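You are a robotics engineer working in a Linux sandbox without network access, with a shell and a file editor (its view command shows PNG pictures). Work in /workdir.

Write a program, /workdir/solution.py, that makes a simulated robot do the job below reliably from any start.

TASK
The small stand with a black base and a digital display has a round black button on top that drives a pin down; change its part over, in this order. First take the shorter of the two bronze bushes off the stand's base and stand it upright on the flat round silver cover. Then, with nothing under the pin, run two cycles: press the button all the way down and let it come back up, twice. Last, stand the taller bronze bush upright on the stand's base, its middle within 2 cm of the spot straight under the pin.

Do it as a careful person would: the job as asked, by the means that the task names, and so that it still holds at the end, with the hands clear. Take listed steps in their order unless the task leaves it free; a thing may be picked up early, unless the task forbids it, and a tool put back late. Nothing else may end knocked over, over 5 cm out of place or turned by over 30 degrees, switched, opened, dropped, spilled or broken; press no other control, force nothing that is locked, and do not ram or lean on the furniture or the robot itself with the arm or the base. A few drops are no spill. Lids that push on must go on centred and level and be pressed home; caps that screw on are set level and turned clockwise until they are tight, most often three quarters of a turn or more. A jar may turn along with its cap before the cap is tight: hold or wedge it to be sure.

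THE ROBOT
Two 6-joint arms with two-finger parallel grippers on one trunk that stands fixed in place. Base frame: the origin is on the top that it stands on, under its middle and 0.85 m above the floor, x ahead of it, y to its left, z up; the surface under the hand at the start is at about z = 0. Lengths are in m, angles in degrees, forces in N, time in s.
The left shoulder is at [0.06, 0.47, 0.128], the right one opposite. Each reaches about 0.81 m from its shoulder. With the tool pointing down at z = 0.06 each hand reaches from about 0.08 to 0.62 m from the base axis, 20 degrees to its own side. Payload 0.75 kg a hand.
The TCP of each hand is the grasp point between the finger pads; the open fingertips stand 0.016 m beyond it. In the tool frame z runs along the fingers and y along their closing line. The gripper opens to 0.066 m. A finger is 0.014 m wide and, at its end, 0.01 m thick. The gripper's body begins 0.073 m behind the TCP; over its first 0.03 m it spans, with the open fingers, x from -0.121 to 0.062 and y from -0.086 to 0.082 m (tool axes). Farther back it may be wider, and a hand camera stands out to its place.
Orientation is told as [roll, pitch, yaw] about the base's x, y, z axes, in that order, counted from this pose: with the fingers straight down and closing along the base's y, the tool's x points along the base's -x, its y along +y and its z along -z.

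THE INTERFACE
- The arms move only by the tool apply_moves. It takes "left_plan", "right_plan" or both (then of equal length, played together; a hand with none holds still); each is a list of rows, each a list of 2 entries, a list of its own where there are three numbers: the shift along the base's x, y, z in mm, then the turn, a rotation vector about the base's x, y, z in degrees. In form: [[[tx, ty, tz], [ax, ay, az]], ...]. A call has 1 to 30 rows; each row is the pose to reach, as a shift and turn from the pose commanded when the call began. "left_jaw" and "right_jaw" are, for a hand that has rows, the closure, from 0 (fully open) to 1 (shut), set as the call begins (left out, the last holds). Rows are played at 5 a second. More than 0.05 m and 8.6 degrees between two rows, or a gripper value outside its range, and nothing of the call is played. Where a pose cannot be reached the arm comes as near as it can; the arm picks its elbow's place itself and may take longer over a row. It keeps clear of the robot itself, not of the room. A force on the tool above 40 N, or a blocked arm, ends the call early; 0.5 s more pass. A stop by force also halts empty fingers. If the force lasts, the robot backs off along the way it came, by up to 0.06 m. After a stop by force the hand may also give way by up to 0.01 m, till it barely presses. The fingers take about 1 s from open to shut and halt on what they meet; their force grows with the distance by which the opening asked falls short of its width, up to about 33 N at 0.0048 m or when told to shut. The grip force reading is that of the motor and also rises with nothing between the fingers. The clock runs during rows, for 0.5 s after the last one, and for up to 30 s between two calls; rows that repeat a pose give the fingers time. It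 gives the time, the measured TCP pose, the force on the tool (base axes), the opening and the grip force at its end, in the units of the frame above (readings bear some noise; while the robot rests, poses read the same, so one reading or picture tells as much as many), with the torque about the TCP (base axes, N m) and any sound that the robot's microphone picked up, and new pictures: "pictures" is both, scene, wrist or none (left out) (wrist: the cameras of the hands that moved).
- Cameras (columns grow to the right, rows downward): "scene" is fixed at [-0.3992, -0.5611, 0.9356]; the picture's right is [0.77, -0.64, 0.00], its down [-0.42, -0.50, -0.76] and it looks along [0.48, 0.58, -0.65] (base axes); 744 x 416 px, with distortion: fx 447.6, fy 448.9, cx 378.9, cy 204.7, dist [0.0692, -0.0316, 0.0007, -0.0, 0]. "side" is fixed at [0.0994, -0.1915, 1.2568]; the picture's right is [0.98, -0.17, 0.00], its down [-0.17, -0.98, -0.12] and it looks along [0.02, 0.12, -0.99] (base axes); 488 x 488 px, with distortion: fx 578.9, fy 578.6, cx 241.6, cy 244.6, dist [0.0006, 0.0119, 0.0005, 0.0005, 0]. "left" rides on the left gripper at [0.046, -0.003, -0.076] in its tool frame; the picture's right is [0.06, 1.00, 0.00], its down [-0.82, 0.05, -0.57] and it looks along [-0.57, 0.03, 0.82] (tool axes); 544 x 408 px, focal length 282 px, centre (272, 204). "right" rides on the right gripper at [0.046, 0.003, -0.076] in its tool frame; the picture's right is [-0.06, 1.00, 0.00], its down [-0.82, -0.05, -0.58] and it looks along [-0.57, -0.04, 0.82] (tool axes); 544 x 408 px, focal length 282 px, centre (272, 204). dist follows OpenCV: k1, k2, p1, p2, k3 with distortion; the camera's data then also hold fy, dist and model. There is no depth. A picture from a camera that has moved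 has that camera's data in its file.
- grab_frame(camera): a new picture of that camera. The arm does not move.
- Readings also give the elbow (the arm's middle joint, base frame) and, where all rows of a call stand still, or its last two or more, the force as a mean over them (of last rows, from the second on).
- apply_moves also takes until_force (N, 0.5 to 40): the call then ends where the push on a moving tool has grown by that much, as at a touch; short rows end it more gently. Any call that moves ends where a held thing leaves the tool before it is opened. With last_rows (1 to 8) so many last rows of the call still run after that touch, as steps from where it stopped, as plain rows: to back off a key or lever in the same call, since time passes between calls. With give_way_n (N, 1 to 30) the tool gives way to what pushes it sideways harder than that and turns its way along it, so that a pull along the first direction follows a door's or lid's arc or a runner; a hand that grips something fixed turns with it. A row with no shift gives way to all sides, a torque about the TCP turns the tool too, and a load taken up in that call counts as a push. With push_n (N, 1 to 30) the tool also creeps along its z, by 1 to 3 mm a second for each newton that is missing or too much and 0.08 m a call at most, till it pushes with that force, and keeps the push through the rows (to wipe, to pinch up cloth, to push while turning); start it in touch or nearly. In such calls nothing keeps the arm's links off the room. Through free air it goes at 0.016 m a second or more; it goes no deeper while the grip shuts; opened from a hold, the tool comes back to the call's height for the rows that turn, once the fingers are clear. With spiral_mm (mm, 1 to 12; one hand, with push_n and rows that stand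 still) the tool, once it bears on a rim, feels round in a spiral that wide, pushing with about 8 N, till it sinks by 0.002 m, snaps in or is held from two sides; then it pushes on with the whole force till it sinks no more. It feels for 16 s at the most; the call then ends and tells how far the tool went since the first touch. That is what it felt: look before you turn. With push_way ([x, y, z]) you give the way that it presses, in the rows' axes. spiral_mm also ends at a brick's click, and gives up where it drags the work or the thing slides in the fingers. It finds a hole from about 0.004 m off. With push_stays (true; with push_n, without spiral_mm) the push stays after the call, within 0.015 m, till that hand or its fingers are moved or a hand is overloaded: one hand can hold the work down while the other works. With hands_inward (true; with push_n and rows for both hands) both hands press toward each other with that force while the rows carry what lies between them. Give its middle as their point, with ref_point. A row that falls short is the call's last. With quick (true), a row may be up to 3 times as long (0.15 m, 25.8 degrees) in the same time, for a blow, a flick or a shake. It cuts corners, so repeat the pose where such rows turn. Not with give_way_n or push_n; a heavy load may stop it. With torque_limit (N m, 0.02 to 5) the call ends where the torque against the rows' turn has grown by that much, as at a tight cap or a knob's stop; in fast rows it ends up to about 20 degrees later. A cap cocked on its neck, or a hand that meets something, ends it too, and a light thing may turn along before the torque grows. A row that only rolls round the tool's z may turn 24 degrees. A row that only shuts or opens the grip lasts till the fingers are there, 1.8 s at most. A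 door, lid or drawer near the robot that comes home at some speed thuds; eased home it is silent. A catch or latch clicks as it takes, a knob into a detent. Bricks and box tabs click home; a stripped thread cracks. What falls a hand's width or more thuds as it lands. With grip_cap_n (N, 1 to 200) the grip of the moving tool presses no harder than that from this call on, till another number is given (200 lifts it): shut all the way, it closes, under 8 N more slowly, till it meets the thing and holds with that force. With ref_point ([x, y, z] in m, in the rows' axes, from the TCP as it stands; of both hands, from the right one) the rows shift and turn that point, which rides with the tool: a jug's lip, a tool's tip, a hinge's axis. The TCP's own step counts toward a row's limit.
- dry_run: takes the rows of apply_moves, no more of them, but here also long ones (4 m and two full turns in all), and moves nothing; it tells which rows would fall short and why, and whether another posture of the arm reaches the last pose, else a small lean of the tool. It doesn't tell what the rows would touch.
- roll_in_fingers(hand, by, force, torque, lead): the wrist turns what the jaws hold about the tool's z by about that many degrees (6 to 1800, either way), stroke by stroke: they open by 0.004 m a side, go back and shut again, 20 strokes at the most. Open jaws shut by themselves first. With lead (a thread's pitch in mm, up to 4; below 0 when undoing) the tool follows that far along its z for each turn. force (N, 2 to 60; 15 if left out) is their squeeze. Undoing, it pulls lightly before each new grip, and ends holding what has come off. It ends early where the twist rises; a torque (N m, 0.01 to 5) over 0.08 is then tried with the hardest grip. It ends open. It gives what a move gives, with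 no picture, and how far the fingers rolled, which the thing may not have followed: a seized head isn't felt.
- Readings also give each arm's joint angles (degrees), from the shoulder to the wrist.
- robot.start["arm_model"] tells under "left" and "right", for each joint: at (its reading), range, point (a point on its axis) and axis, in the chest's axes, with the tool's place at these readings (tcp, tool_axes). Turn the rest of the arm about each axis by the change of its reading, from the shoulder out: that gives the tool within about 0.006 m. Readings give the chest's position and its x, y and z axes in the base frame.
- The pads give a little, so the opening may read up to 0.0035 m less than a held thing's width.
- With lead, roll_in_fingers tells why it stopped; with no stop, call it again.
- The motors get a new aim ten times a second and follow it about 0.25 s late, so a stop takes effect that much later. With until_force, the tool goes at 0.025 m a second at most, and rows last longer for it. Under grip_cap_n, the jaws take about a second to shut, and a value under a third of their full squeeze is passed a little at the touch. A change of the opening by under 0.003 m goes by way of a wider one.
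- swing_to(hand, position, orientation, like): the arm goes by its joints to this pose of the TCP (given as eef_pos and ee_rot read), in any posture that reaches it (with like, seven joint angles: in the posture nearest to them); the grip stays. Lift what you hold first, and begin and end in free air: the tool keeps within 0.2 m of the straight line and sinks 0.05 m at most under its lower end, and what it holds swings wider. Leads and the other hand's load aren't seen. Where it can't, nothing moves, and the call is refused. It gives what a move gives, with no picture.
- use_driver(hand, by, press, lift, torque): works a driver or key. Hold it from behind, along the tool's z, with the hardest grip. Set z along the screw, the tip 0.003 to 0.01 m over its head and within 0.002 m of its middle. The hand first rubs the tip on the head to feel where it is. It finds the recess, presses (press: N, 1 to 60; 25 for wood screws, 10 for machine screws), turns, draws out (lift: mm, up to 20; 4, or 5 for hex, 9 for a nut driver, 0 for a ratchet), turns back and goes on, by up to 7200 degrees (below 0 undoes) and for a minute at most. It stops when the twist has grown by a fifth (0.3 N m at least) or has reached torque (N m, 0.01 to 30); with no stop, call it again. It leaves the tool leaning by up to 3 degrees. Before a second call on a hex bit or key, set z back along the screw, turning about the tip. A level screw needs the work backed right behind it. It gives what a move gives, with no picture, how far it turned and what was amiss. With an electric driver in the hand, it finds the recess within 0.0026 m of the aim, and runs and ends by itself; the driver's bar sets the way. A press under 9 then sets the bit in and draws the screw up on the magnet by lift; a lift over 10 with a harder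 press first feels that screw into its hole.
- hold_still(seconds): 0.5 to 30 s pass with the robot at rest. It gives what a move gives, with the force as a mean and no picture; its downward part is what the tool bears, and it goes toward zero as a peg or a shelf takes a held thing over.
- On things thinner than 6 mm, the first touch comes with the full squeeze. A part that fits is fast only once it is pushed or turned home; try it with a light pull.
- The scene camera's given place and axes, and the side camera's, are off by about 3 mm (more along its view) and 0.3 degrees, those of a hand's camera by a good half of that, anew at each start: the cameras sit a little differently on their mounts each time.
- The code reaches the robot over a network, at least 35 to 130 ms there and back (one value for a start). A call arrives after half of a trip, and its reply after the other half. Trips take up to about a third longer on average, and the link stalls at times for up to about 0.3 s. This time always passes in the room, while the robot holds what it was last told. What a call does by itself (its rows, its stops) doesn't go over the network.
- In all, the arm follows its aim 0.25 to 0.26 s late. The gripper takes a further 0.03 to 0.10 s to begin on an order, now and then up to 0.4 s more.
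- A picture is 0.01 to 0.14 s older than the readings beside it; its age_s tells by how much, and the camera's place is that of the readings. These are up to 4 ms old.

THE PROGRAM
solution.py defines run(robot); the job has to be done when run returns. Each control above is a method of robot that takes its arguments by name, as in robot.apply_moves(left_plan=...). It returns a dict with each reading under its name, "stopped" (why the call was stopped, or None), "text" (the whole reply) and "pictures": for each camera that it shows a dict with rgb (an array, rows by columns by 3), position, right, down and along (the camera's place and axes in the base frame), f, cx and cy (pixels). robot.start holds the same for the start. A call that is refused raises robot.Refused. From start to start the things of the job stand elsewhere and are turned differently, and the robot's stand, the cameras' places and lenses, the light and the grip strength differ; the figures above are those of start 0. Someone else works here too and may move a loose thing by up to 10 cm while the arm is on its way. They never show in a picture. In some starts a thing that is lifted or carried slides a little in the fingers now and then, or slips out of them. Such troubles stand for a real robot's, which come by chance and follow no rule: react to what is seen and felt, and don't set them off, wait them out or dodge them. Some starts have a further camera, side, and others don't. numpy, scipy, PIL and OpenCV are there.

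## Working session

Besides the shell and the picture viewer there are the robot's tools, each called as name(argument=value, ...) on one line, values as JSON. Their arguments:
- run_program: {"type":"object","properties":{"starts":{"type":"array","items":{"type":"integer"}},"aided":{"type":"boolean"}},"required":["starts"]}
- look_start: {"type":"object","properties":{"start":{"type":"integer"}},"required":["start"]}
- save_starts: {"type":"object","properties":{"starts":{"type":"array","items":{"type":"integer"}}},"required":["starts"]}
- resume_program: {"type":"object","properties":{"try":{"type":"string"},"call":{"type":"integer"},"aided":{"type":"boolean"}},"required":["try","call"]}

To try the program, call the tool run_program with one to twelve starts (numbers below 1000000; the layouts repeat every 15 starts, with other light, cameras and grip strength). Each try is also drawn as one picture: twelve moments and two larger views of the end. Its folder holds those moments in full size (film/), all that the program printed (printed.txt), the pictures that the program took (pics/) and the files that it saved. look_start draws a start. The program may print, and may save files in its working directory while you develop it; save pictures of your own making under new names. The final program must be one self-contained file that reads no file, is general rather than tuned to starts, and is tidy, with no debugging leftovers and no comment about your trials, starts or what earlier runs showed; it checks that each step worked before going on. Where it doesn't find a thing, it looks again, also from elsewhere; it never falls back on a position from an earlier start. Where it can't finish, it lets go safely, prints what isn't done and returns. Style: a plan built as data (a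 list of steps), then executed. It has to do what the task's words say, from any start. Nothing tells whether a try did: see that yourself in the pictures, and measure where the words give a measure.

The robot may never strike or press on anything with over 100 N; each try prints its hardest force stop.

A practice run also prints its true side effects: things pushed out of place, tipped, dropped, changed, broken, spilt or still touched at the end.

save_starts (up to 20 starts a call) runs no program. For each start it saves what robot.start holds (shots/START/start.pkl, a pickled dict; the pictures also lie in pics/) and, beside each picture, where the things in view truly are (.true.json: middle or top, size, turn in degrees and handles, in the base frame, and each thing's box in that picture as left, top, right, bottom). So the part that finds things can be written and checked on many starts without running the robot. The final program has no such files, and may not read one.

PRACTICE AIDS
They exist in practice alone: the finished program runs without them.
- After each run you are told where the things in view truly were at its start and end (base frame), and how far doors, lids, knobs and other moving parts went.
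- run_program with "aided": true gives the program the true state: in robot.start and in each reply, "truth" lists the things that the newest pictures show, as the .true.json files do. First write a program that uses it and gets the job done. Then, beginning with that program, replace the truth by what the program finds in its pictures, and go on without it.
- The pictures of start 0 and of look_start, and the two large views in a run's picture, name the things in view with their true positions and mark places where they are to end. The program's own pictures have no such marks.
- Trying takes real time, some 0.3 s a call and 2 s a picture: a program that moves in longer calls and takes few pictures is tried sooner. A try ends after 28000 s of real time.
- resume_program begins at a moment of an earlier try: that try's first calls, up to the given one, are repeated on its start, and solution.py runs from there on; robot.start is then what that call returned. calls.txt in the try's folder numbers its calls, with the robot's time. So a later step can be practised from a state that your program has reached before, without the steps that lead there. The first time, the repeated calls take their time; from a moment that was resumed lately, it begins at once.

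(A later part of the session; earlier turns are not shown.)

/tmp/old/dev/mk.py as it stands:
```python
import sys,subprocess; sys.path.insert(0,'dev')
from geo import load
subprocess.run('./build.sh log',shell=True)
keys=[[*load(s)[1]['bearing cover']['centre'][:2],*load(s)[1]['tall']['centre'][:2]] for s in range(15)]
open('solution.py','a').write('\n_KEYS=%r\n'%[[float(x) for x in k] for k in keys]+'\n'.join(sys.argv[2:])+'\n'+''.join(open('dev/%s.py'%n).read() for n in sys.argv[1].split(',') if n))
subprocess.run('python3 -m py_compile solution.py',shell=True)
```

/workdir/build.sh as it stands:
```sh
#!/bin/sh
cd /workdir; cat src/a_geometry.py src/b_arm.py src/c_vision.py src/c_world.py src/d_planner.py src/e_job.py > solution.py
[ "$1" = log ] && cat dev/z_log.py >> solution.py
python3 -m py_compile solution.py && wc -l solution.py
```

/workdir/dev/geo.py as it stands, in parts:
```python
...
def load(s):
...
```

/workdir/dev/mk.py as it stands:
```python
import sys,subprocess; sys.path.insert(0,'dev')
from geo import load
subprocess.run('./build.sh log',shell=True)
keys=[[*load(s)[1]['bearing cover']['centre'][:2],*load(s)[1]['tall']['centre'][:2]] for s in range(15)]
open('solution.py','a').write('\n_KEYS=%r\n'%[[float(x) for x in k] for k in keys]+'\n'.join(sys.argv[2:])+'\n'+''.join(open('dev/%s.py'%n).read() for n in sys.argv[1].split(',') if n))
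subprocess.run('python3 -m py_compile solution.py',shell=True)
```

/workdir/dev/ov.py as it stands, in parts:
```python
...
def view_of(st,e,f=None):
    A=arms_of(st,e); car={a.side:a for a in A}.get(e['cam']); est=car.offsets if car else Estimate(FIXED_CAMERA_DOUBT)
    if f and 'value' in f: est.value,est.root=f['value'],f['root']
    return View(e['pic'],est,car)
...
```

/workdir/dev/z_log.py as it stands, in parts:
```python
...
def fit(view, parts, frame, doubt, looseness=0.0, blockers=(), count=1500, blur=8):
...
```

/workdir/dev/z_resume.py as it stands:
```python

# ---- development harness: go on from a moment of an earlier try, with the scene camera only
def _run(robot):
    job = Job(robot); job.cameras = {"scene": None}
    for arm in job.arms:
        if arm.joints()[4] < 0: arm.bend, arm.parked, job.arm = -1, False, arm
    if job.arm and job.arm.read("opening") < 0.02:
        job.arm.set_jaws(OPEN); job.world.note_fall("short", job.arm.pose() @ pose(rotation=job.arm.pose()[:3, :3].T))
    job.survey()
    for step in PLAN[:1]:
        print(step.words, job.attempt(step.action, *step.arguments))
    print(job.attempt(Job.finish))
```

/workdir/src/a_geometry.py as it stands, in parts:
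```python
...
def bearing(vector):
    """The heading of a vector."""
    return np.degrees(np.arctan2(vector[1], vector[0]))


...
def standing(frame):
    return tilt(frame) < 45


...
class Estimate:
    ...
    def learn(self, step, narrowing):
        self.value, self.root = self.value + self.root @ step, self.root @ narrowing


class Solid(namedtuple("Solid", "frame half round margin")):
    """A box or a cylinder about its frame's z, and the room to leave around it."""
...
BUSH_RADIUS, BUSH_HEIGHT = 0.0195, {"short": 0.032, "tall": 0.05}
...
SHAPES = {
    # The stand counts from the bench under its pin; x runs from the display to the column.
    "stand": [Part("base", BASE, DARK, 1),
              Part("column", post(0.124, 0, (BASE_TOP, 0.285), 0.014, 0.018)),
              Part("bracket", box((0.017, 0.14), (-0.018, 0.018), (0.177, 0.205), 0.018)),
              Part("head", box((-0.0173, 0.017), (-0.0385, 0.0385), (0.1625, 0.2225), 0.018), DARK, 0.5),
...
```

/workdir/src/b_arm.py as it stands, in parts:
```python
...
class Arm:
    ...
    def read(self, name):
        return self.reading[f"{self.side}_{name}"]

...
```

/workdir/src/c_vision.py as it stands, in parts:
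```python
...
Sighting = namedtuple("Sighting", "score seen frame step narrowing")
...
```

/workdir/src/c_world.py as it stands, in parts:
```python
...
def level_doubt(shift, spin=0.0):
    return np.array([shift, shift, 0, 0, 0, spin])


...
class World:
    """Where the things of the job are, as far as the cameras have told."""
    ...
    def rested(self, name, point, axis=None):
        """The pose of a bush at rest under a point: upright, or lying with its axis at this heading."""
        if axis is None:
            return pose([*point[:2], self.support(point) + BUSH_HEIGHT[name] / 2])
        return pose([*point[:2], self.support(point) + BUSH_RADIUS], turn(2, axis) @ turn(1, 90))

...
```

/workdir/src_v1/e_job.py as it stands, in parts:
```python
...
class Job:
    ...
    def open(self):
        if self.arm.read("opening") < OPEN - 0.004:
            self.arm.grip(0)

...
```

resume_program(try="027_start214", call=25, aided=true)

```text
start 214: the program ran to its end; ended at 1043 s after 414 calls; force stops 0; side effects: bush tipped; picture: runs/033_start214/film.png
truly, at the start (base frame, m): bronze bush middle [0.33, -0.115, 0.061], turned -90.0 degrees; bearing cover middle [0.162, -0.206, 0.006], turned 169.0 degrees; gauge plunger middle [0.333, -0.115, 0.203], slid to -0.0 (shut 0.0, open 0.07); bronze bush middle [0.091, -0.074, 0.025], turned -2.0 degrees; gauge table top [0.333, -0.115, 0.045], turned 180.0 degrees; metal ring middle [0.39, 0.425, 0.135], turned -100.0 degrees; thirtieth bench conveyor roller middle [0.39, 0.478, 0.044], turned to -0.0 degrees (shut 0.0, open 360.0); thirty-first bench conveyor roller middle [0.39, 0.432, 0.044], turned to -0.0 degrees (shut 0.0, open 360.0); twenty-ninth bench conveyor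 roller middle [0.39, 0.524, 0.044], turned to -0.0 degrees (shut 0.0, open 360.0); bench scale middle [0.372, -0.51, 0.03], turned -90.0 degrees; thirty-second bench conveyor roller middle [0.39, 0.387, 0.044], turned to -0.0 degrees (shut 0.0, open 360.0); twenty-eighth bench conveyor roller middle [0.39, 0.57, 0.044], turned to 0.0 degrees (shut 0.0, open 360.0); tare button middle [0.207, -0.585, 0.042], slid to -0.0 (shut 0.0, open 0.002); thirty-third bench conveyor roller middle [0.39, 0.341, 0.044], turned to -0.0 degrees (shut 0.0, open 360.0); twenty-seventh bench conveyor roller middle [0.39, 0.615, 0.044], turned to 0.0 degrees (shut 0.0, open 360.0); thirty-fourth bench conveyor roller middle [0.39, 0.295, 0.044], turned to 0.0 degrees (shut 0.0, open 360.0)
truly, at the end (base frame, m): bronze bush middle [0.221, -0.073, 0.019], turned -162.0 degrees; bearing cover middle [0.162, -0.206, 0.006], turned 169.0 degrees; gauge plunger middle [0.333, -0.115, 0.203], slid to -0.0 (shut 0.0, open 0.07); bronze bush middle [0.162, -0.206, 0.037], turned -7.0 degrees; gauge table top [0.333, -0.115, 0.045], turned 180.0 degrees; metal ring middle [0.39, 0.425, 0.135], turned -100.0 degrees; tare button middle [0.207, -0.585, 0.042], slid to -0.0 (shut 0.0, open 0.002); thirtieth bench conveyor roller middle [0.39, 0.478, 0.044], turned to -0.0 degrees (shut 0.0, open 360.0); bench scale middle [0.372, -0.51, 0.03], turned -90.0 degrees; thirty-first bench conveyor roller middle [0.39, 0.432, 0.044], turned to -0.0 degrees (shut 0.0, open 360.0); twenty-ninth bench conveyor roller middle [0.39, 0.524, 0.044], turned to -0.0 degrees (shut 0.0, open 360.0); metal ring middle [0.39, 0.75, 0.135], turned -86.0 degrees; thirty-second bench conveyor roller middle [0.39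, 0.387, 0.044], turned to -0.0 degrees (shut 0.0, open 360.0); twenty-eighth bench conveyor roller middle [0.39, 0.57, 0.044], turned to 0.0 degrees (shut 0.0, open 360.0)
truly, parts that move: gauge plunger slides from 0 (shut) to 70 (open) mm: -0 at the start, -0 to -0 on the way, -0 at the end; thirtieth bench conveyor roller turns from 0 (shut) to 360 (open) degrees: -0 at the start, -0 to -0 on the way, -0 at the end; thirty-first bench conveyor roller turns from 0 (shut) to 360 (open) degrees: -0 at the start, -0 to -0 on the way, -0 at the end; twenty-ninth bench conveyor roller turns from 0 (shut) to 360 (open) degrees: -0 at the start, -0 to -0 on the way, -0 at the end; thirty-second bench conveyor roller turns from 0 (shut) to 360 (open) degrees: -0 at the start, -0 to -0 on the way, -0 at the end; twenty-eighth bench conveyor roller turns from 0 (shut) to 360 (open) degrees: 0 at the start, 0 to 0 on the way, 0 at the end; tare button slides from 0 (shut) to 2 (open) mm: -0 at the start, -0 to -0 on the way, -0 at the end; thirty-third bench conveyor roller turns from 0 (shut) to 360 (open) degrees: -0 at the start, -0 to -0 on the way, -0 at the end
Trouble: the shorter bush lies otherwise than planned
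Trouble: the shorter bush is not where it was
the shorter bush slid in the fingers; gripping it anew
Trouble: the shorter bush did not come to rest where it should
Trouble: the shorter bush does not stand where it should
Trouble: the shorter bush lies otherwise than planned
Trouble: the shorter bush lies otherwise than planned
Trouble: the shorter bush lies otherwise than planned
Trouble: the right arm finds no way back
stand the shorter bush on the cover False
Trouble: the shorter bush lies otherwise than planned
Trouble: there is no way to take the shorter bush
Trouble: the right arm finds no way back
the shorter bush slid in the fingers; gripping it anew
Trouble: the shorter bush did not come to rest where it should
True
```

resume_program(try="027_start211", call=10, aided=true)

```text
start 211: the program ran to its end; ended at 212 s after 116 calls; force stops 0; side effects: none; picture: runs/034_start211/film.png
truly, at the start (base frame, m): bronze bush middle [0.33, -0.284, 0.061], turned -90.0 degrees; bearing cover middle [0.152, -0.283, 0.006], turned -146.0 degrees; gauge plunger middle [0.333, -0.284, 0.203], slid to -0.0 (shut 0.0, open 0.07); bronze bush middle [0.135, -0.099, 0.025], turned -42.0 degrees; gauge table top [0.333, -0.284, 0.045], turned 180.0 degrees; metal ring middle [0.39, 0.55, 0.135], turned -86.0 degrees; twenty-sixth bench conveyor roller middle [0.39, 0.461, 0.044], turned to 0.0 degrees (shut 0.0, open 360.0); twenty-fifth bench conveyor roller middle [0.39, 0.507, 0.044], turned to 0.0 degrees (shut 0.0, open 360.0); twenty-seventh bench conveyor roller middle [0.39, 0.415, 0.044], turned to 0.0 degrees (shut 0.0, open 360.0); twenty-fourth bench conveyor roller middle [0.39, 0.553, 0.044], turned to 0.0 degrees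 (shut 0.0, open 360.0); twenty-eighth bench conveyor roller middle [0.39, 0.37, 0.044], turned to 0.0 degrees (shut 0.0, open 360.0); metal ring middle [0.39, 0.225, 0.135], turned -100.0 degrees; twenty-third bench conveyor roller middle [0.39, 0.598, 0.044], turned to 0.0 degrees (shut 0.0, open 360.0); twenty-ninth bench conveyor roller middle [0.39, 0.324, 0.044], turned to -0.0 degrees (shut 0.0, open 360.0); height gauge middle [0.38, -0.284, 0.143], turned -90.0 degrees; twenty-second bench conveyor roller middle [0.39, 0.644, 0.044], turned to 0.0 degrees (shut 0.0, open 360.0)
truly, at the end (base frame, m): bronze bush middle [0.153, -0.284, 0.028], turned -113.0 degrees; bearing cover middle [0.152, -0.283, 0.006], turned -146.0 degrees; gauge plunger middle [0.333, -0.284, 0.203], slid to -0.0 (shut 0.0, open 0.07); bronze bush middle [0.135, -0.099, 0.025], turned -42.0 degrees; gauge table top [0.333, -0.284, 0.045], turned 180.0 degrees; metal ring middle [0.39, 0.55, 0.135], turned -86.0 degrees; twenty-sixth bench conveyor roller middle [0.39, 0.461, 0.044], turned to 0.0 degrees (shut 0.0, open 360.0); twenty-fifth bench conveyor roller middle [0.39, 0.507, 0.044], turned to 0.0 degrees (shut 0.0, open 360.0); twenty-seventh bench conveyor roller middle [0.39, 0.415, 0.044], turned to 0.0 degrees (shut 0.0, open 360.0); twenty-fourth bench conveyor roller middle [0.39, 0.553, 0.044], turned to 0.0 degrees (shut 0.0, open 360.0); twenty-eighth bench conveyor roller middle [0.39, 0.37, 0.044], turned to 0.0 degrees (shut 0.0, open 360.0); metal ring middle [0.39, 0.225, 0.135], turned -100.0 degrees; twenty-third bench conveyor roller middle [0.39, 0.598, 0.044], turned to 0.0 degrees (shut 0.0, open 360.0); twenty-ninth bench conveyor roller middle [0.39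, 0.324, 0.044], turned to -0.0 degrees (shut 0.0, open 360.0); twenty-second bench conveyor roller middle [0.39, 0.644, 0.044], turned to 0.0 degrees (shut 0.0, open 360.0); thirtieth bench conveyor roller middle [0.39, 0.278, 0.044], turned to -0.0 degrees (shut 0.0, open 360.0)
truly, parts that move: gauge plunger slides from 0 (shut) to 70 (open) mm: -0 at the start, -0 to -0 on the way, -0 at the end; twenty-sixth bench conveyor roller turns from 0 (shut) to 360 (open) degrees: 0 at the start, 0 to 0 on the way, 0 at the end; twenty-fifth bench conveyor roller turns from 0 (shut) to 360 (open) degrees: 0 at the start, 0 to 0 on the way, 0 at the end; twenty-seventh bench conveyor roller turns from 0 (shut) to 360 (open) degrees: 0 at the start, 0 to 0 on the way, 0 at the end; twenty-fourth bench conveyor roller turns from 0 (shut) to 360 (open) degrees: 0 at the start, 0 to 0 on the way, 0 at the end; twenty-eighth bench conveyor roller turns from 0 (shut) to 360 (open) degrees: 0 at the start, 0 to 0 on the way, 0 at the end; twenty-third bench conveyor roller turns from 0 (shut) to 360 (open) degrees: 0 at the start, 0 to 0 on the way, 0 at the end; twenty-ninth bench conveyor roller turns from 0 (shut) to 360 (open) degrees: -0 at the start, -0 to -0 on the way, -0 at the end
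stand the shorter bush on the cover True
True
```

```bash
cd /workdir; ls runs | tail -2; for r in $(ls runs | tail -2); do python3 dev/sum.py $r e | cut -c1-330; grep -h SHORT runs/$r/log.txt | cut -c1-150; done
```

```text
033_start214
034_start211
033_start214 
  PICK short right r1.00 h107.507 l10. [4:sh.60(-131,7,-3)] labe0.0 
  !! the shorter bush lies otherwise than planned 
  INSPECT short [6:sh.41(-147,-55,-3)] 
  !! the shorter bush is not where it was 
  INSPECT short [9:st.54 sh.67(-169,-68,-3)] labe0.0 [10:st.26 sh.74(-160,-71,-3)] labe-0.0 [11:sh.73(-154,-82,-3)] labe-0.0 [12:sh.75(-160,-77,-3)] labe0.0 [13:sh.78(-158,-76,-3)] labe-0.0 [14:sh.78(-156,-75,-3)] labe-0.0 NOGO NOGO NOGO NOGO [15:sh.78(-157,-68,-3)] labe0.0 [16:sh.75(-155,-71,-3)] labe0.0 
  PICK short right r0.97 h0. l55. [17:st.74 sh.75(-150,-65,-3)] [18:sh.64(-170,-68,0)] [19:sh.57(-156,-66,-3)] [20:sh.44(-155,-70,-14)] SLID18.6 lowe-16.5 
  !! the shorter bush did not come to rest where it should 
  PUT cover h0. l55. [22:sh.46(-161,-130,46) st.52 co.82(6,7,0)] [23:sh.45(-103,-126,30) co.88(9,7,0)] [24:sh.45(-50,-126,18)] lowe-7.0 [25:st.80 sh.54(-67,-123,12)] labe-0.0 [25:co.91(-0,6,0)] 
  !! the shorter bush does not stand where it should 
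  PICK short right r0.72 h98.103 l-35. [27:sh.55(-48,-131,12)] labe0.0 
  !! the shorter bush lies otherwise than planned 
  PICK short right r0.68 h-5.917 l63. [29:st.71 sh.61(-74,-126,12)] labe-0.0 
  !! the shorter bush lies otherwise than planned 
  PICK short right r0.72 h93.436 l-35. [31:sh.69(-47,-142,-3)] labe-0.0 
  !! the shorter bush lies otherwise than planned 
  INSPECT short [33:st.44 sh.72(-55,-140,-3)] labe0.0 
  !! the right arm finds no way back 
  INSPECT short [36:st.58 sh.79(-54,-139,-3)] labe-0.0 [37:st.47 sh.66(-56,-140,-3)] labe0.0 [38:sh.78(-52,-136,-3)] labe-0.0 [39:sh.91(-54,-135,-3)] labe0.0 [40:sh.92(-54,-134,-3)] labe-0.0 [41:sh.89(-55,-133,-3)] labe0.0 [42:sh.92(-54,-134,-3)] labe0.0 [43:sh.91(-55,-136,-3)] labe-0.0 
  PICK short right* r0.63 h0. l33. [44:st.78 sh.76(-15,-6,12)] labe0.0 
  !! the shorter bush lies otherwise than planned 
  INSPECT short [47:st.85 sh.81(-15,6,12)] labe-0.0 [48:sh.86(-8,6,12)] labe0.0 [49:sh.89(-5,6,12)] labe-0.0 [50:sh.67(-48,-85,12)] labe0.0 [51:sh.77(-38,-123,-3)] labe-0.0 
  !! there is no way to take the shorter bush 
  INSPECT short [54:st.23 sh.72(-60,-136,-3)] labe-0.0 
  !! the right arm finds no way back 
  INSPECT short [57:st.62 sh.80(-64,-137,-3)] labe-0.0 [58:st.54 sh.59(-60,-137,-3)] labe0.0 [59:sh.77(-67,-145,-3)] labe0.0 [60:sh.83(-69,-140,-3)] labe-0.0 [61:sh.84(-68,-140,-3)] labe-0.0 [62:sh.75(-60,-132,-3)] labe0.0 [63:sh.76(-61,-107,0)] labe-0.0 [64:st.81 sh.78(-60,-132,9)] labe-0.0 
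  PICK short right r0.79 h0. l63. [65:st.59 sh.70(-57,-130,9)] [66:sh.65(-77,-129,12)] [67:sh.58(-58,-131,9)] [68:sh.64(-58,-135,-2)] SLID18.5 lowe-18.8 
  !! the shorter bush did not come to rest where it should 
  PUT cover h20. l63. [70:sh.63(-163,-164,42) st.68 co.81(-2,5,0)] [71:sh.70(-112,-149,25) co.84(1,6,0)] [72:sh.63(-58,-127,19)] lowe-3.6 [73:st.66 sh.56(-72,-130,12) co.92(-3,4,0)]
034_start211 
  PICK short right* r0.78 h95. l66. [4:st.80 sh.89(-7,-1,0)] [5:sh.84(-7,-2,0)] [6:sh.78(-7,-2,0)] [7:sh.83(-7,-2,0)] NOGO NOGO NOGO NOGO NOGO NOGO NOGO NOGO NOGO NOGO NOGO NOGO NOGO NOGO NOGO NOGO NOGO NOGO NOGO NOGO 
  PUT None h85. l66. [9:sh.83(-8,-2,0) st.67] [10:sh.84(-6,-3,0)] [11:sh.80(-5,-2,1)] lowe0.5 [12:st.73 sh.90(-7,-3,0)] 
  PICK short right r0.79 h-10. l63. [14:st.81 sh.86(-6,-2,0)] [15:sh.73(-7,-1,0)] [16:sh.85(-7,-1,0)] [17:sh.91(-7,-1,0)] NOGO NOGO NOGO NOGO 
  PUT cover h-10. l63. [19:sh.84(-6,-1,1) st.75 co.93(-7,-1,0)] [20:sh.89(-8,1,0) co.89(-7,-0,0)] [21:sh.90(-8,1,-1)] lowe-2.1 [22:st.58 sh.80(-8,-0,0) co.96(-7,0,0)]
```

```bash
cd /workdir; export OMP_NUM_THREADS=1; sed -i 's/^    job.survey()$/    job.world.note("tall", pose([0.089, -0.073, 0.025])); job.survey()/' dev/z_resume.py; python3 dev/mk.py z_resume
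cat > dev/t_rival.py <<'EOF'
# how a bush's model scores against the other bush's, in logged hand-camera looks
exec(open('dev/ov.py').read().split("if __name__")[0])
R=[]
for run in sys.argv[1:]:
  for d in sorted(glob.glob(f'runs/{run}*/log.pkl')):
    D=pickle.load(open(d,'rb')); st=D['start']
    for e in D['log']:
        fs=[f for f in e['fits'] if f['name'] in BUSH_HEIGHT and f['carrier'] and f['looseness']]
        if not fs or e['load']: continue
        f=max(fs,key=lambda f:f['fit'][0]); s=Sighting(*f['fit']); name=f['name']; other='tall' if name=='short' else 'short'
        if s.score<.42 or s.seen<.5: continue
        v=view_of(st,e,f); v.learn(s); W=World(); W.places=dict(e['places'])
        dist=np.linalg.norm(v.frame[:3,3]-s.frame[:3,3])
        st_=standing(s.frame)
        r=fit(v,SHAPES[other],W.rested(other,s.frame[:3,3],None if st_ else bearing(s.frame[:3,2])),level_doubt(.01,20*(not st_)),0,[Solid(*b) for b in f['blockers']],600,8)
        R.append((r.score-s.score,d[5:17],e['n'],name,round(float(s.score),2),round(float(r.score),2),round(dist,2),bool(st_)))
print(len(R)); 
for r in sorted(R,reverse=True)[:14]: print('%.2f'%r[0],*r[1:])
print(np.percentile([r[0] for r in R],[5,25,50,75,95]))
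EOF
python3 dev/t_rival.py 033 > /tmp/a.txt & python3 dev/t_rival.py 026 032 > /tmp/b.txt; wait; cat /tmp/a.txt /tmp/b.txt
```

```text
1684 solution.py
42
-0.09 033_start214 31 short 0.69 0.6 0.22 True
-0.09 033_start214 4 short 0.6 0.51 0.21 True
-0.20 033_start214 25 short 0.54 0.34 0.2 False
-0.23 033_start214 27 short 0.55 0.32 0.21 False
-0.26 033_start214 18 short 0.64 0.38 0.12 False
-0.27 033_start214 50 short 0.67 0.41 0.23 False
-0.28 033_start214 67 short 0.58 0.3 0.1 True
-0.28 033_start214 73 short 0.56 0.27 0.2 False
-0.29 033_start214 66 short 0.65 0.36 0.13 False
-0.31 033_start214 29 short 0.61 0.3 0.18 False
-0.33 033_start214 19 short 0.57 0.25 0.1 True
-0.35 033_start214 47 short 0.81 0.45 0.16 False
-0.37 033_start214 9 short 0.67 0.3 0.14 True
-0.38 033_start214 65 short 0.7 0.32 0.21 True
[-0.667 -0.564 -0.465 -0.333 -0.203]
142
-0.06 026_start111 4 short 0.72 0.66 0.14 True
-0.13 026_start105 5 tall 0.92 0.8 0.56 True
-0.15 026_start110 4 short 0.76 0.61 0.18 True
-0.18 026_start108 34 tall 0.81 0.63 0.14 True
-0.19 026_start110 28 tall 0.84 0.65 0.15 True
-0.20 026_start100 31 tall 0.82 0.62 0.1 True
-0.21 026_start100 30 tall 0.85 0.64 0.14 True
-0.22 026_start108 35 tall 0.83 0.62 0.1 True
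-0.22 026_start101 30 tall 0.87 0.66 0.14 True
-0.23 026_start101 4 short 0.74 0.51 0.14 True
-0.23 032_start202 22 tall 0.85 0.63 0.1 True
-0.23 026_start111 28 tall 0.87 0.64 0.14 True
-0.23 032_start313 22 tall 0.84 0.62 0.14 True
-0.23 026_start103 30 tall 0.86 0.63 0.14 True
[-0.506 -0.419 -0.346 -0.268 -0.218]
```

resume_program(try="027_start214", call=25, aided=true)

```text
start 214: the program ran to its end; ended at 334 s after 160 calls; force stops 0; side effects: none; picture: runs/035_start214/film.png
truly, at the start (base frame, m): bronze bush middle [0.33, -0.115, 0.061], turned -90.0 degrees; bearing cover middle [0.162, -0.206, 0.006], turned 169.0 degrees; gauge plunger middle [0.333, -0.115, 0.203], slid to -0.0 (shut 0.0, open 0.07); bronze bush middle [0.091, -0.074, 0.025], turned -2.0 degrees; gauge table top [0.333, -0.115, 0.045], turned 180.0 degrees; metal ring middle [0.39, 0.425, 0.135], turned -100.0 degrees; thirtieth bench conveyor roller middle [0.39, 0.478, 0.044], turned to -0.0 degrees (shut 0.0, open 360.0); thirty-first bench conveyor roller middle [0.39, 0.432, 0.044], turned to -0.0 degrees (shut 0.0, open 360.0); twenty-ninth bench conveyor roller middle [0.39, 0.524, 0.044], turned to -0.0 degrees (shut 0.0, open 360.0); bench scale middle [0.372, -0.51, 0.03], turned -90.0 degrees; thirty-second bench conveyor roller middle [0.39, 0.387, 0.044], turned to -0.0 degrees (shut 0.0, open 360.0); twenty-eighth bench conveyor roller middle [0.39, 0.57, 0.044], turned to 0.0 degrees (shut 0.0, open 360.0); tare button middle [0.207, -0.585, 0.042], slid to -0.0 (shut 0.0, open 0.002); thirty-third bench conveyor roller middle [0.39, 0.341, 0.044], turned to -0.0 degrees (shut 0.0, open 360.0); twenty-seventh bench conveyor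 roller middle [0.39, 0.615, 0.044], turned to 0.0 degrees (shut 0.0, open 360.0); thirty-fourth bench conveyor roller middle [0.39, 0.295, 0.044], turned to 0.0 degrees (shut 0.0, open 360.0)
truly, at the end (base frame, m): bronze bush middle [0.14, -0.248, 0.028], turned 177.0 degrees; bearing cover middle [0.137, -0.25, 0.006], turned 166.0 degrees; gauge plunger middle [0.333, -0.115, 0.203], slid to -0.0 (shut 0.0, open 0.07); bronze bush middle [0.091, -0.074, 0.025], turned -2.0 degrees; gauge table top [0.333, -0.115, 0.045], turned 180.0 degrees; metal ring middle [0.39, 0.425, 0.135], turned -100.0 degrees; thirtieth bench conveyor roller middle [0.39, 0.478, 0.044], turned to -0.0 degrees (shut 0.0, open 360.0); thirty-first bench conveyor roller middle [0.39, 0.432, 0.044], turned to -0.0 degrees (shut 0.0, open 360.0); twenty-ninth bench conveyor roller middle [0.39, 0.524, 0.044], turned to -0.0 degrees (shut 0.0, open 360.0); thirty-second bench conveyor roller middle [0.39, 0.387, 0.044], turned to -0.0 degrees (shut 0.0, open 360.0); twenty-eighth bench conveyor roller middle [0.39, 0.57, 0.044], turned to 0.0 degrees (shut 0.0, open 360.0); thirty-third bench conveyor roller middle [0.39, 0.341, 0.044], turned to -0.0 degrees (shut 0.0, open 360.0); twenty-seventh bench conveyor roller middle [0.39, 0.615, 0.044], turned to 0.0 degrees (shut 0.0, open 360.0); thirty-fourth bench conveyor roller middle [0.39, 0.295, 0.044], turned to 0.0 degrees (shut 0.0, open 360.0); metal ring middle [0.39, 0.75, 0.135], turned -86.0 degrees; twenty-sixth bench conveyor roller middle [0.39, 0.661, 0.044], turned to 0.0 degrees (shut 0.0, open 360.0)
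truly, parts that move: gauge plunger slides from 0 (shut) to 70 (open) mm: -0 at the start, -0 to -0 on the way, -0 at the end; thirtieth bench conveyor roller turns from 0 (shut) to 360 (open) degrees: -0 at the start, -0 to -0 on the way, -0 at the end; thirty-first bench conveyor roller turns from 0 (shut) to 360 (open) degrees: -0 at the start, -0 to -0 on the way, -0 at the end; twenty-ninth bench conveyor roller turns from 0 (shut) to 360 (open) degrees: -0 at the start, -0 to -0 on the way, -0 at the end; thirty-second bench conveyor roller turns from 0 (shut) to 360 (open) degrees: -0 at the start, -0 to -0 on the way, -0 at the end; twenty-eighth bench conveyor roller turns from 0 (shut) to 360 (open) degrees: 0 at the start, 0 to 0 on the way, 0 at the end; tare button slides from 0 (shut) to 2 (open) mm: -0 at the start, -0 to -0 on the way, -0 at the end; thirty-third bench conveyor roller turns from 0 (shut) to 360 (open) degrees: -0 at the start, -0 to -0 on the way, -0 at the end
stand the shorter bush on the cover True
True
```

```bash
cd /workdir; python3 dev/sum.py 035 e | cut -c1-260; python3 - <<'EOF'
import pickle,numpy as np
D=pickle.load(open('runs/035_start214/log.pkl','rb')); last=None
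for e in D['log']:
    c=e['truth'].get('cover')
    if c is not None and (last is None or np.abs(c-last).max()>0): print('pic',e['n'],e['cam'],'cover',c[:2],'hand',e['reads'][0]['right_eef_pos'],e['reads'][0]['time_s'],'load',bool(e['load'])); last=c
EOF
grep -n "^pic\|travel\|swing\|SHORT\|STOPPED" runs/035_start214/log.txt | cut -c1-120 | tail -42
```

```text
035_start214 
  PICK short right r0.55 h-173.205 l-27. [4:sh.89(-2,-2,0)] labe-0.0 [5:sh.87(-2,-2,0)] labe0.0 [6:sh.91(-0,-2,0)] labe-0.0 [7:sh.90(0,-3,-1)] 
  PUT None h90. l-27. [9:sh.90(-2,-2,2)] SLID4.6 [10:sh.91(-3,-2,1)] [11:sh.90(-2,-1,1)] lowe1.7 [12:sh.91(-2,-0,0)] labe0.0 
  PICK short right r1.00 h1.09 l-35. [14:sh.80(-1,0,0)] labe0.0 [15:sh.75(1,-1,0)] labe0.0 [16:sh.72(0,-2,0)] labe-0.0 [17:sh.64(-1,-4,3)] SLID4.1 
  PUT None h10. l55. [19:sh.76(-0,-8,-6)] SLID3.1 [19:st.68] [20:sh.83(-2,-3,-2)] [21:sh.74(-2,-3,-3)] lowe-3.1 [22:st.70 sh.90(-3,-3,0)] labe-0.0 
  INSPECT short [24:st.55 sh.91(-2,-2,0)] labe-0.0 [25:sh.80(-1,-2,0)] labe-0.0 [26:sh.86(-0,-2,0)] labe-0.0 [27:sh.93(0,-2,0)] labe-0.0 [28:sh.91(0,-1,0)] labe-0.0 [29:sh.81(-1,-1,0)] labe1.0 
  PICK short right r0.97 h10. l55. [30:st.67 sh.91(0,-3,0)] [31:sh.86(-0,-3,0)] [32:sh.81(-2,-4,0)] [33:sh.77(0,-3,-2)] 
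  PUT cover h0. l55. [35:sh.79(1,-2,-1) co.91(0,0,0)] [36:sh.73(1,-1,-0) co.95(0,0,0)] [37:sh.80(-0,-0,0)] lowe-0.5 [38:st.71 sh.91(-2,-0,0) co.96(-2,0,0)]
pic 1 scene cover [ 0.162 -0.206] hand [0.2188, -0.117, 0.0961] 43.8 load False
pic 16 right cover [ 0.137 -0.25 ] hand [0.0523, -0.2368, 0.0403] 146.9 load False
146: travel True [ 54.6  -6.8 125.5  28.1  85.5  43.3] F [7.0, 10.3, 1.9] t=138.0
149:pic 14 right t=-1.0
157:pic 15 right t=-1.0
169:pic 16 right t=-1.0
179:pic 17 right t=-1.0
184:pic 18 scene t=-1.0
197: travel True [136.3  22.5 109.8 -41.   89.8 143.3] F [11.0, -8.0, -0.2] t=174.0
200:pic 19 right t=-1.0
209:pic 20 right t=-1.0
215:pic 21 right t=-1.0
229:pic 22 right t=-1.0
237:pic 23 scene t=-1.0
246: travel True [116.4   9.7 117.2 -22.2  66.7 127.9] F [-5.7, 8.7, -3.9] t=195.5
248:pic 24 right t=-1.0
257: travel True [119.1  -7.9 140.4 -33.5  46.2  97.9] F [-7.4, 9.8, -2.7] t=202.7
259:pic 25 right t=-1.0
267: travel True [ 94.3 -22.1 153.8  -4.1  23.6   8.7] F [-3.6, 11.4, 0.0] t=212.8
269:pic 26 right t=-1.0
276: travel True [ 66.6 -10.6 143.7  37.5  42.5 -95.2] F [-5.4, -8.9, -1.8] t=223.7
278:pic 27 right t=-1.0
285: travel True [  66.4    8.1  120.4   27.5   64.5 -128.7] F [-4.9, -11.0, -0.3] t=230.6
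287:pic 28 right t=-1.0
294: travel True [  81.2   24.1   95.    11.2   84.8 -161.8] F [-2.5, -14.0, 1.2] t=239.9
296:pic 29 right t=-1.0
302: travel True [  0.2 -34.8  79.8  -0.1 100.   -0.2] F [-3.9, -2.8, -15.2] t=271.0
303: swing r [  0.6 -34.8  79.9  -0.5 100.    0.3]
304: swing r [  0.6 -34.8  80.1  -0.5 100.    0.3]
305: swing r [101.  -28.  111.9 106.  -83.  -97.5]
308: travel True [131.2  12.5 113.8 144.8 -82.8 -44.9] F [-0.5, 1.5, 4.6] t=284.3
311:pic 30 right t=-1.0
320:pic 31 right t=-1.0
329:pic 32 right t=-1.0
335:pic 33 right t=-1.0
340:pic 34 scene t=-1.0
346: travel True [129.4   8.  131.  143.3 -83.8 -31.8] F [-8.1, 9.2, -5.9] t=305.0
349:pic 35 right t=-1.0
357:pic 36 right t=-1.0
364:pic 37 right t=-1.0
377:pic 38 right t=-1.0
385: travel True [100.9 -28.5 111.9 106.1 -83.1 -98.1] F [-1.0, -1.1, -7.9] t=329.4
386: swing r [  0.5 -34.5  81.   -0.1  99.7  -0.1]
388:pic 39 scene t=-1.0
```

```bash
cd /workdir; export OMP_NUM_THREADS=1; sed -n 157,168p runs/035_start214/log.txt | cut -c1-130; sed -n 184,194p runs/035_start214/log.txt | cut -c1-150; python3 dev/ov.py 035_start214 3 0.8 14 15 16
```

```text
pic 15 right t=-1.0
   fit short  W sc 0.73 seen 1.00 at [ 0.042 -0.24   0.019] d [ 0.7 -0.6  0. ] tilt 90 step 0.3 ERR [-0.  -0.5  0.5]
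   fit short  W sc 0.75 seen 1.00 at [ 0.043 -0.24   0.019] d [ 1.4 -1.4  0. ] tilt 90 step 0.2 ERR [ 0.6 -1.3  0.5]
   fit short  W sc 0.55 seen 1.00 at [ 0.043 -0.239  0.019] d [ 2.1 -0.5  0. ] tilt 90 step 0.3 ERR [ 1.3 -0.4  0.5]
   label 0.0
   offsets [ 0.5  0.4  0.9 -0.4 -2.1  1.2]
 go r [  0.074  -0.238   0.066   0.345 -34.964] miss [0.3 0.  0.3] F [3.0, 1.3, 5.9] t=142.5
 go r [  0.069  -0.238   0.057   0.318 -34.973] miss [ 0.8 -0.3 -0.4] F [2.8, 1.5, 6.0] t=143.7
 go r [  0.063  -0.239   0.049   0.291 -34.982] miss [-0.5 -0.3 -0.3] F [2.7, 2.0, 7.3] t=144.8
 go r [  0.058  -0.239   0.041   0.264 -34.991] miss [0.2 0.3 0.1] F [2.7, 1.7, 5.7] t=145.8
 go r [  0.053  -0.239   0.032   0.238 -35.   ] miss [-0.1  0.8  0.8] F [3.2, 2.3, 5.4] t=146.9
LOOK ('short',) {'arrived': False}
pic 18 scene t=-1.0
   fit stand  F sc 0.73 seen 0.95 at [ 0.329 -0.112  0.   ] d [0.3 0.6 0. ] tilt 0 ERR [-3.6  2.6  0. ]
   fit cover  F sc 0.94 seen 0.89 at [ 0.134 -0.248  0.   ] d [13.8 52.3  0. ] tilt 0 ERR [-3.2  2.3  0. ]
   fit cover  F sc 0.94 seen 0.89 at [ 0.134 -0.247  0.   ] d [ 13.6 -97.5   0. ] tilt 0 ERR [-3.4  2.5  0. ]
   fit cover  F sc 0.94 seen 0.89 at [ 0.134 -0.247  0.   ] d [  13.9 -247.3    0. ] tilt 0 ERR [-3.1  2.7  0. ]
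   fit cover  F sc 0.44 seen 1.00 at [ 0.032 -0.001  0.   ] d [ -87.7 -150.8    0. ] tilt 0 ERR [-104.7  249.2    0. ]
   fit cover  F sc 0.50 seen 1.00 at [0.309 0.359 0.   ] d [188.6  59.1   0. ] tilt 0 ERR [171.6 609.1   0. ]
   fit cover  F sc 0.94 seen 0.89 at [ 0.134 -0.248  0.   ] d [0.  0.1 0. ] tilt 0 ERR [-3.2  2.4  0. ]
   fit cover  F sc 0.94 seen 0.89 at [ 0.134 -0.248  0.   ] d [ 0.1 -0.   0. ] tilt 0 ERR [-3.3  2.5  0. ]
   fit cover  F sc 0.94 seen 0.89 at [ 0.134 -0.248  0.   ] d [-0.2 -0.2  0. ] tilt 0 ERR [-3.3  2.5  0. ]
   fit tall   F sc 0.90 seen 1.00 at [ 0.089 -0.073  0.025] d [ 0.3 -0.2  0. ] tilt 0 ERR [-1.7  0.8  0. ]
```

View /tmp/m.png

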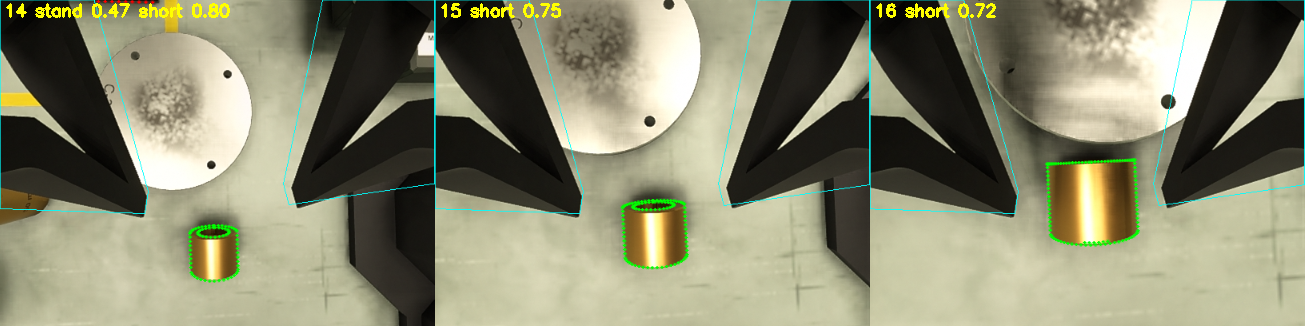

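```bash
cd /workdir; ./build.sh; cp -r src src_v7; awk 'length>120' solution.py | wc -l; grep -n "open(\|pickle\|truth\|_log\|harness" solution.py; python3 -m pyflakes solution.py 2>&1 | head -5; sed -n '/    def search/,/^# -----/p' solution.py | head -80; md5sum solution.py
```

```text
1597 solution.py
1
python3.13: No module named pyflakes
    def search(self, name, view, blockers):
        """Fits of a thing anywhere in a view."""
        def refine(frame, shift, spin):
            if view.carrier:
                return fit(view, SHAPES[name], frame, level_doubt(2.5 * shift, spin), 1, blockers, 800, 10)
            return fit(view, SHAPES[name], frame, level_doubt(shift, spin), 0, blockers, 200, 3)

        if name in BUSH_HEIGHT:
            fits = []
            for point in self.guesses(name, view):
                fits.append(refine(self.rested(name, point), 0.008, 0))
                if name in self.places and fits[-1].score < 0.75:
                    fits += [refine(self.rested(name, point, axis), 0.008, 15) for axis in range(0, 180, 45)]
            return [f for f in fits if view.carrier or f.score * view.filled(f.frame, blockers) > 0.6]
        if view.carrier and name in self.places:
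            rough = [fit(view, SHAPES[name], self.places[name], level_doubt(0.05), 1, blockers, 4000, 14)]
        elif name == "stand":
            rough = [fit(view, SHAPES[name], pose((0.35, 0, 0)), [0.06, 0.2, 0, 0, 0, 12], count=4000)]
        else:
            rough = [fit(view, SHAPES[name], pose((0.12, y, 0)), level_doubt(0.07)) for y in np.linspace(-0.3, 0.3, 5)]
        taken = [*blockers, *self.neighbours] if name == "cover" else []
        return [refine(f.frame, 0.004, 1.5 * (name == "stand")) for f in rough
                if all(solid.distance(f.frame[:3, 3] + [0, 0, 0.002]) > 0 for solid in taken)]

    def locate(self, name, views):
        """Look for a thing where it was, then anywhere; returns whether it was seen.

        If its place is out of sight, it is taken to have stayed there.
        """
        if name != "stand":
            if "stand" not in self.places:
                return False
            self.neighbours = self.neighbours or self.find_neighbours(views)
        place, blockers, fits = self.places.get(name), self.solids([name, *self.lost]), []
        if name not in self.lost:
            fits = [fit(view, SHAPES[name], place, level_doubt(0.005), 0, blockers, 150, 3) for view in views]
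            best = max(fits, key=weight_of)
            if best.score > 0.65 and best.seen > 0.6 and apart(best.frame, place) > 0.008:
                self.places[name] = best.frame
            if any(f.score >= CLEAR[name] and f.seen >= 0.3 for f in fits):
                return True
        hidden = fits and max(f.seen for f in fits) < 0.7
        if hidden and name == "stand":
            return False
        found = [f for view in views for f in self.search(name, view, blockers)
                 if weight_of(f) >= (0.6 if hidden else CLEAR[name])
                 and (place is None or apart(f.frame, place) < (0.15 if hidden else 0.35))]
        if found:
            best = max(found, key=weight_of).frame
            middle = np.mean([f.frame[:2, 3] for f in found if apart(f.frame, best) < 0.015], 0)
            self.note(name, pose([*middle, best[2, 3]], best[:3, :3]))
        elif not hidden:
            self.lost.add(name)
        return bool(found)

    def find_neighbours(self, views):
        """The strips beside the stand, where the bench's other gear is.

        Either button of the control box tells how near that is; without one, it is taken to
        touch the stand.
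        """
        (x, y), found = self.places["stand"][:2, 3], []
        for button in BUTTONS:
            fits = (fit(view, [button], pose((x - 0.125, y + 0.25, 0)), [0.025, 0.1, 0, 0, 0, 0], count=3000, blur=3)
                    for view in views)
            found = found or [f.frame for f in fits if f.score > 0.6 and f.frame[1, 3] > y + 0.1]
        nearest = min(found, key=lambda frame: frame[1, 3], default=pose((x - 0.125, y + 0.115, 0)))
        return [solid.moved(nearest) for solid in GEAR] + [box((x - 0.15, 1), (-1, y - 0.2), (0, 0.062))]


# ------------------------------------------------------------------ planning
e85579d0ee5f39e8e8b01a1a29b8453e  solution.py
```

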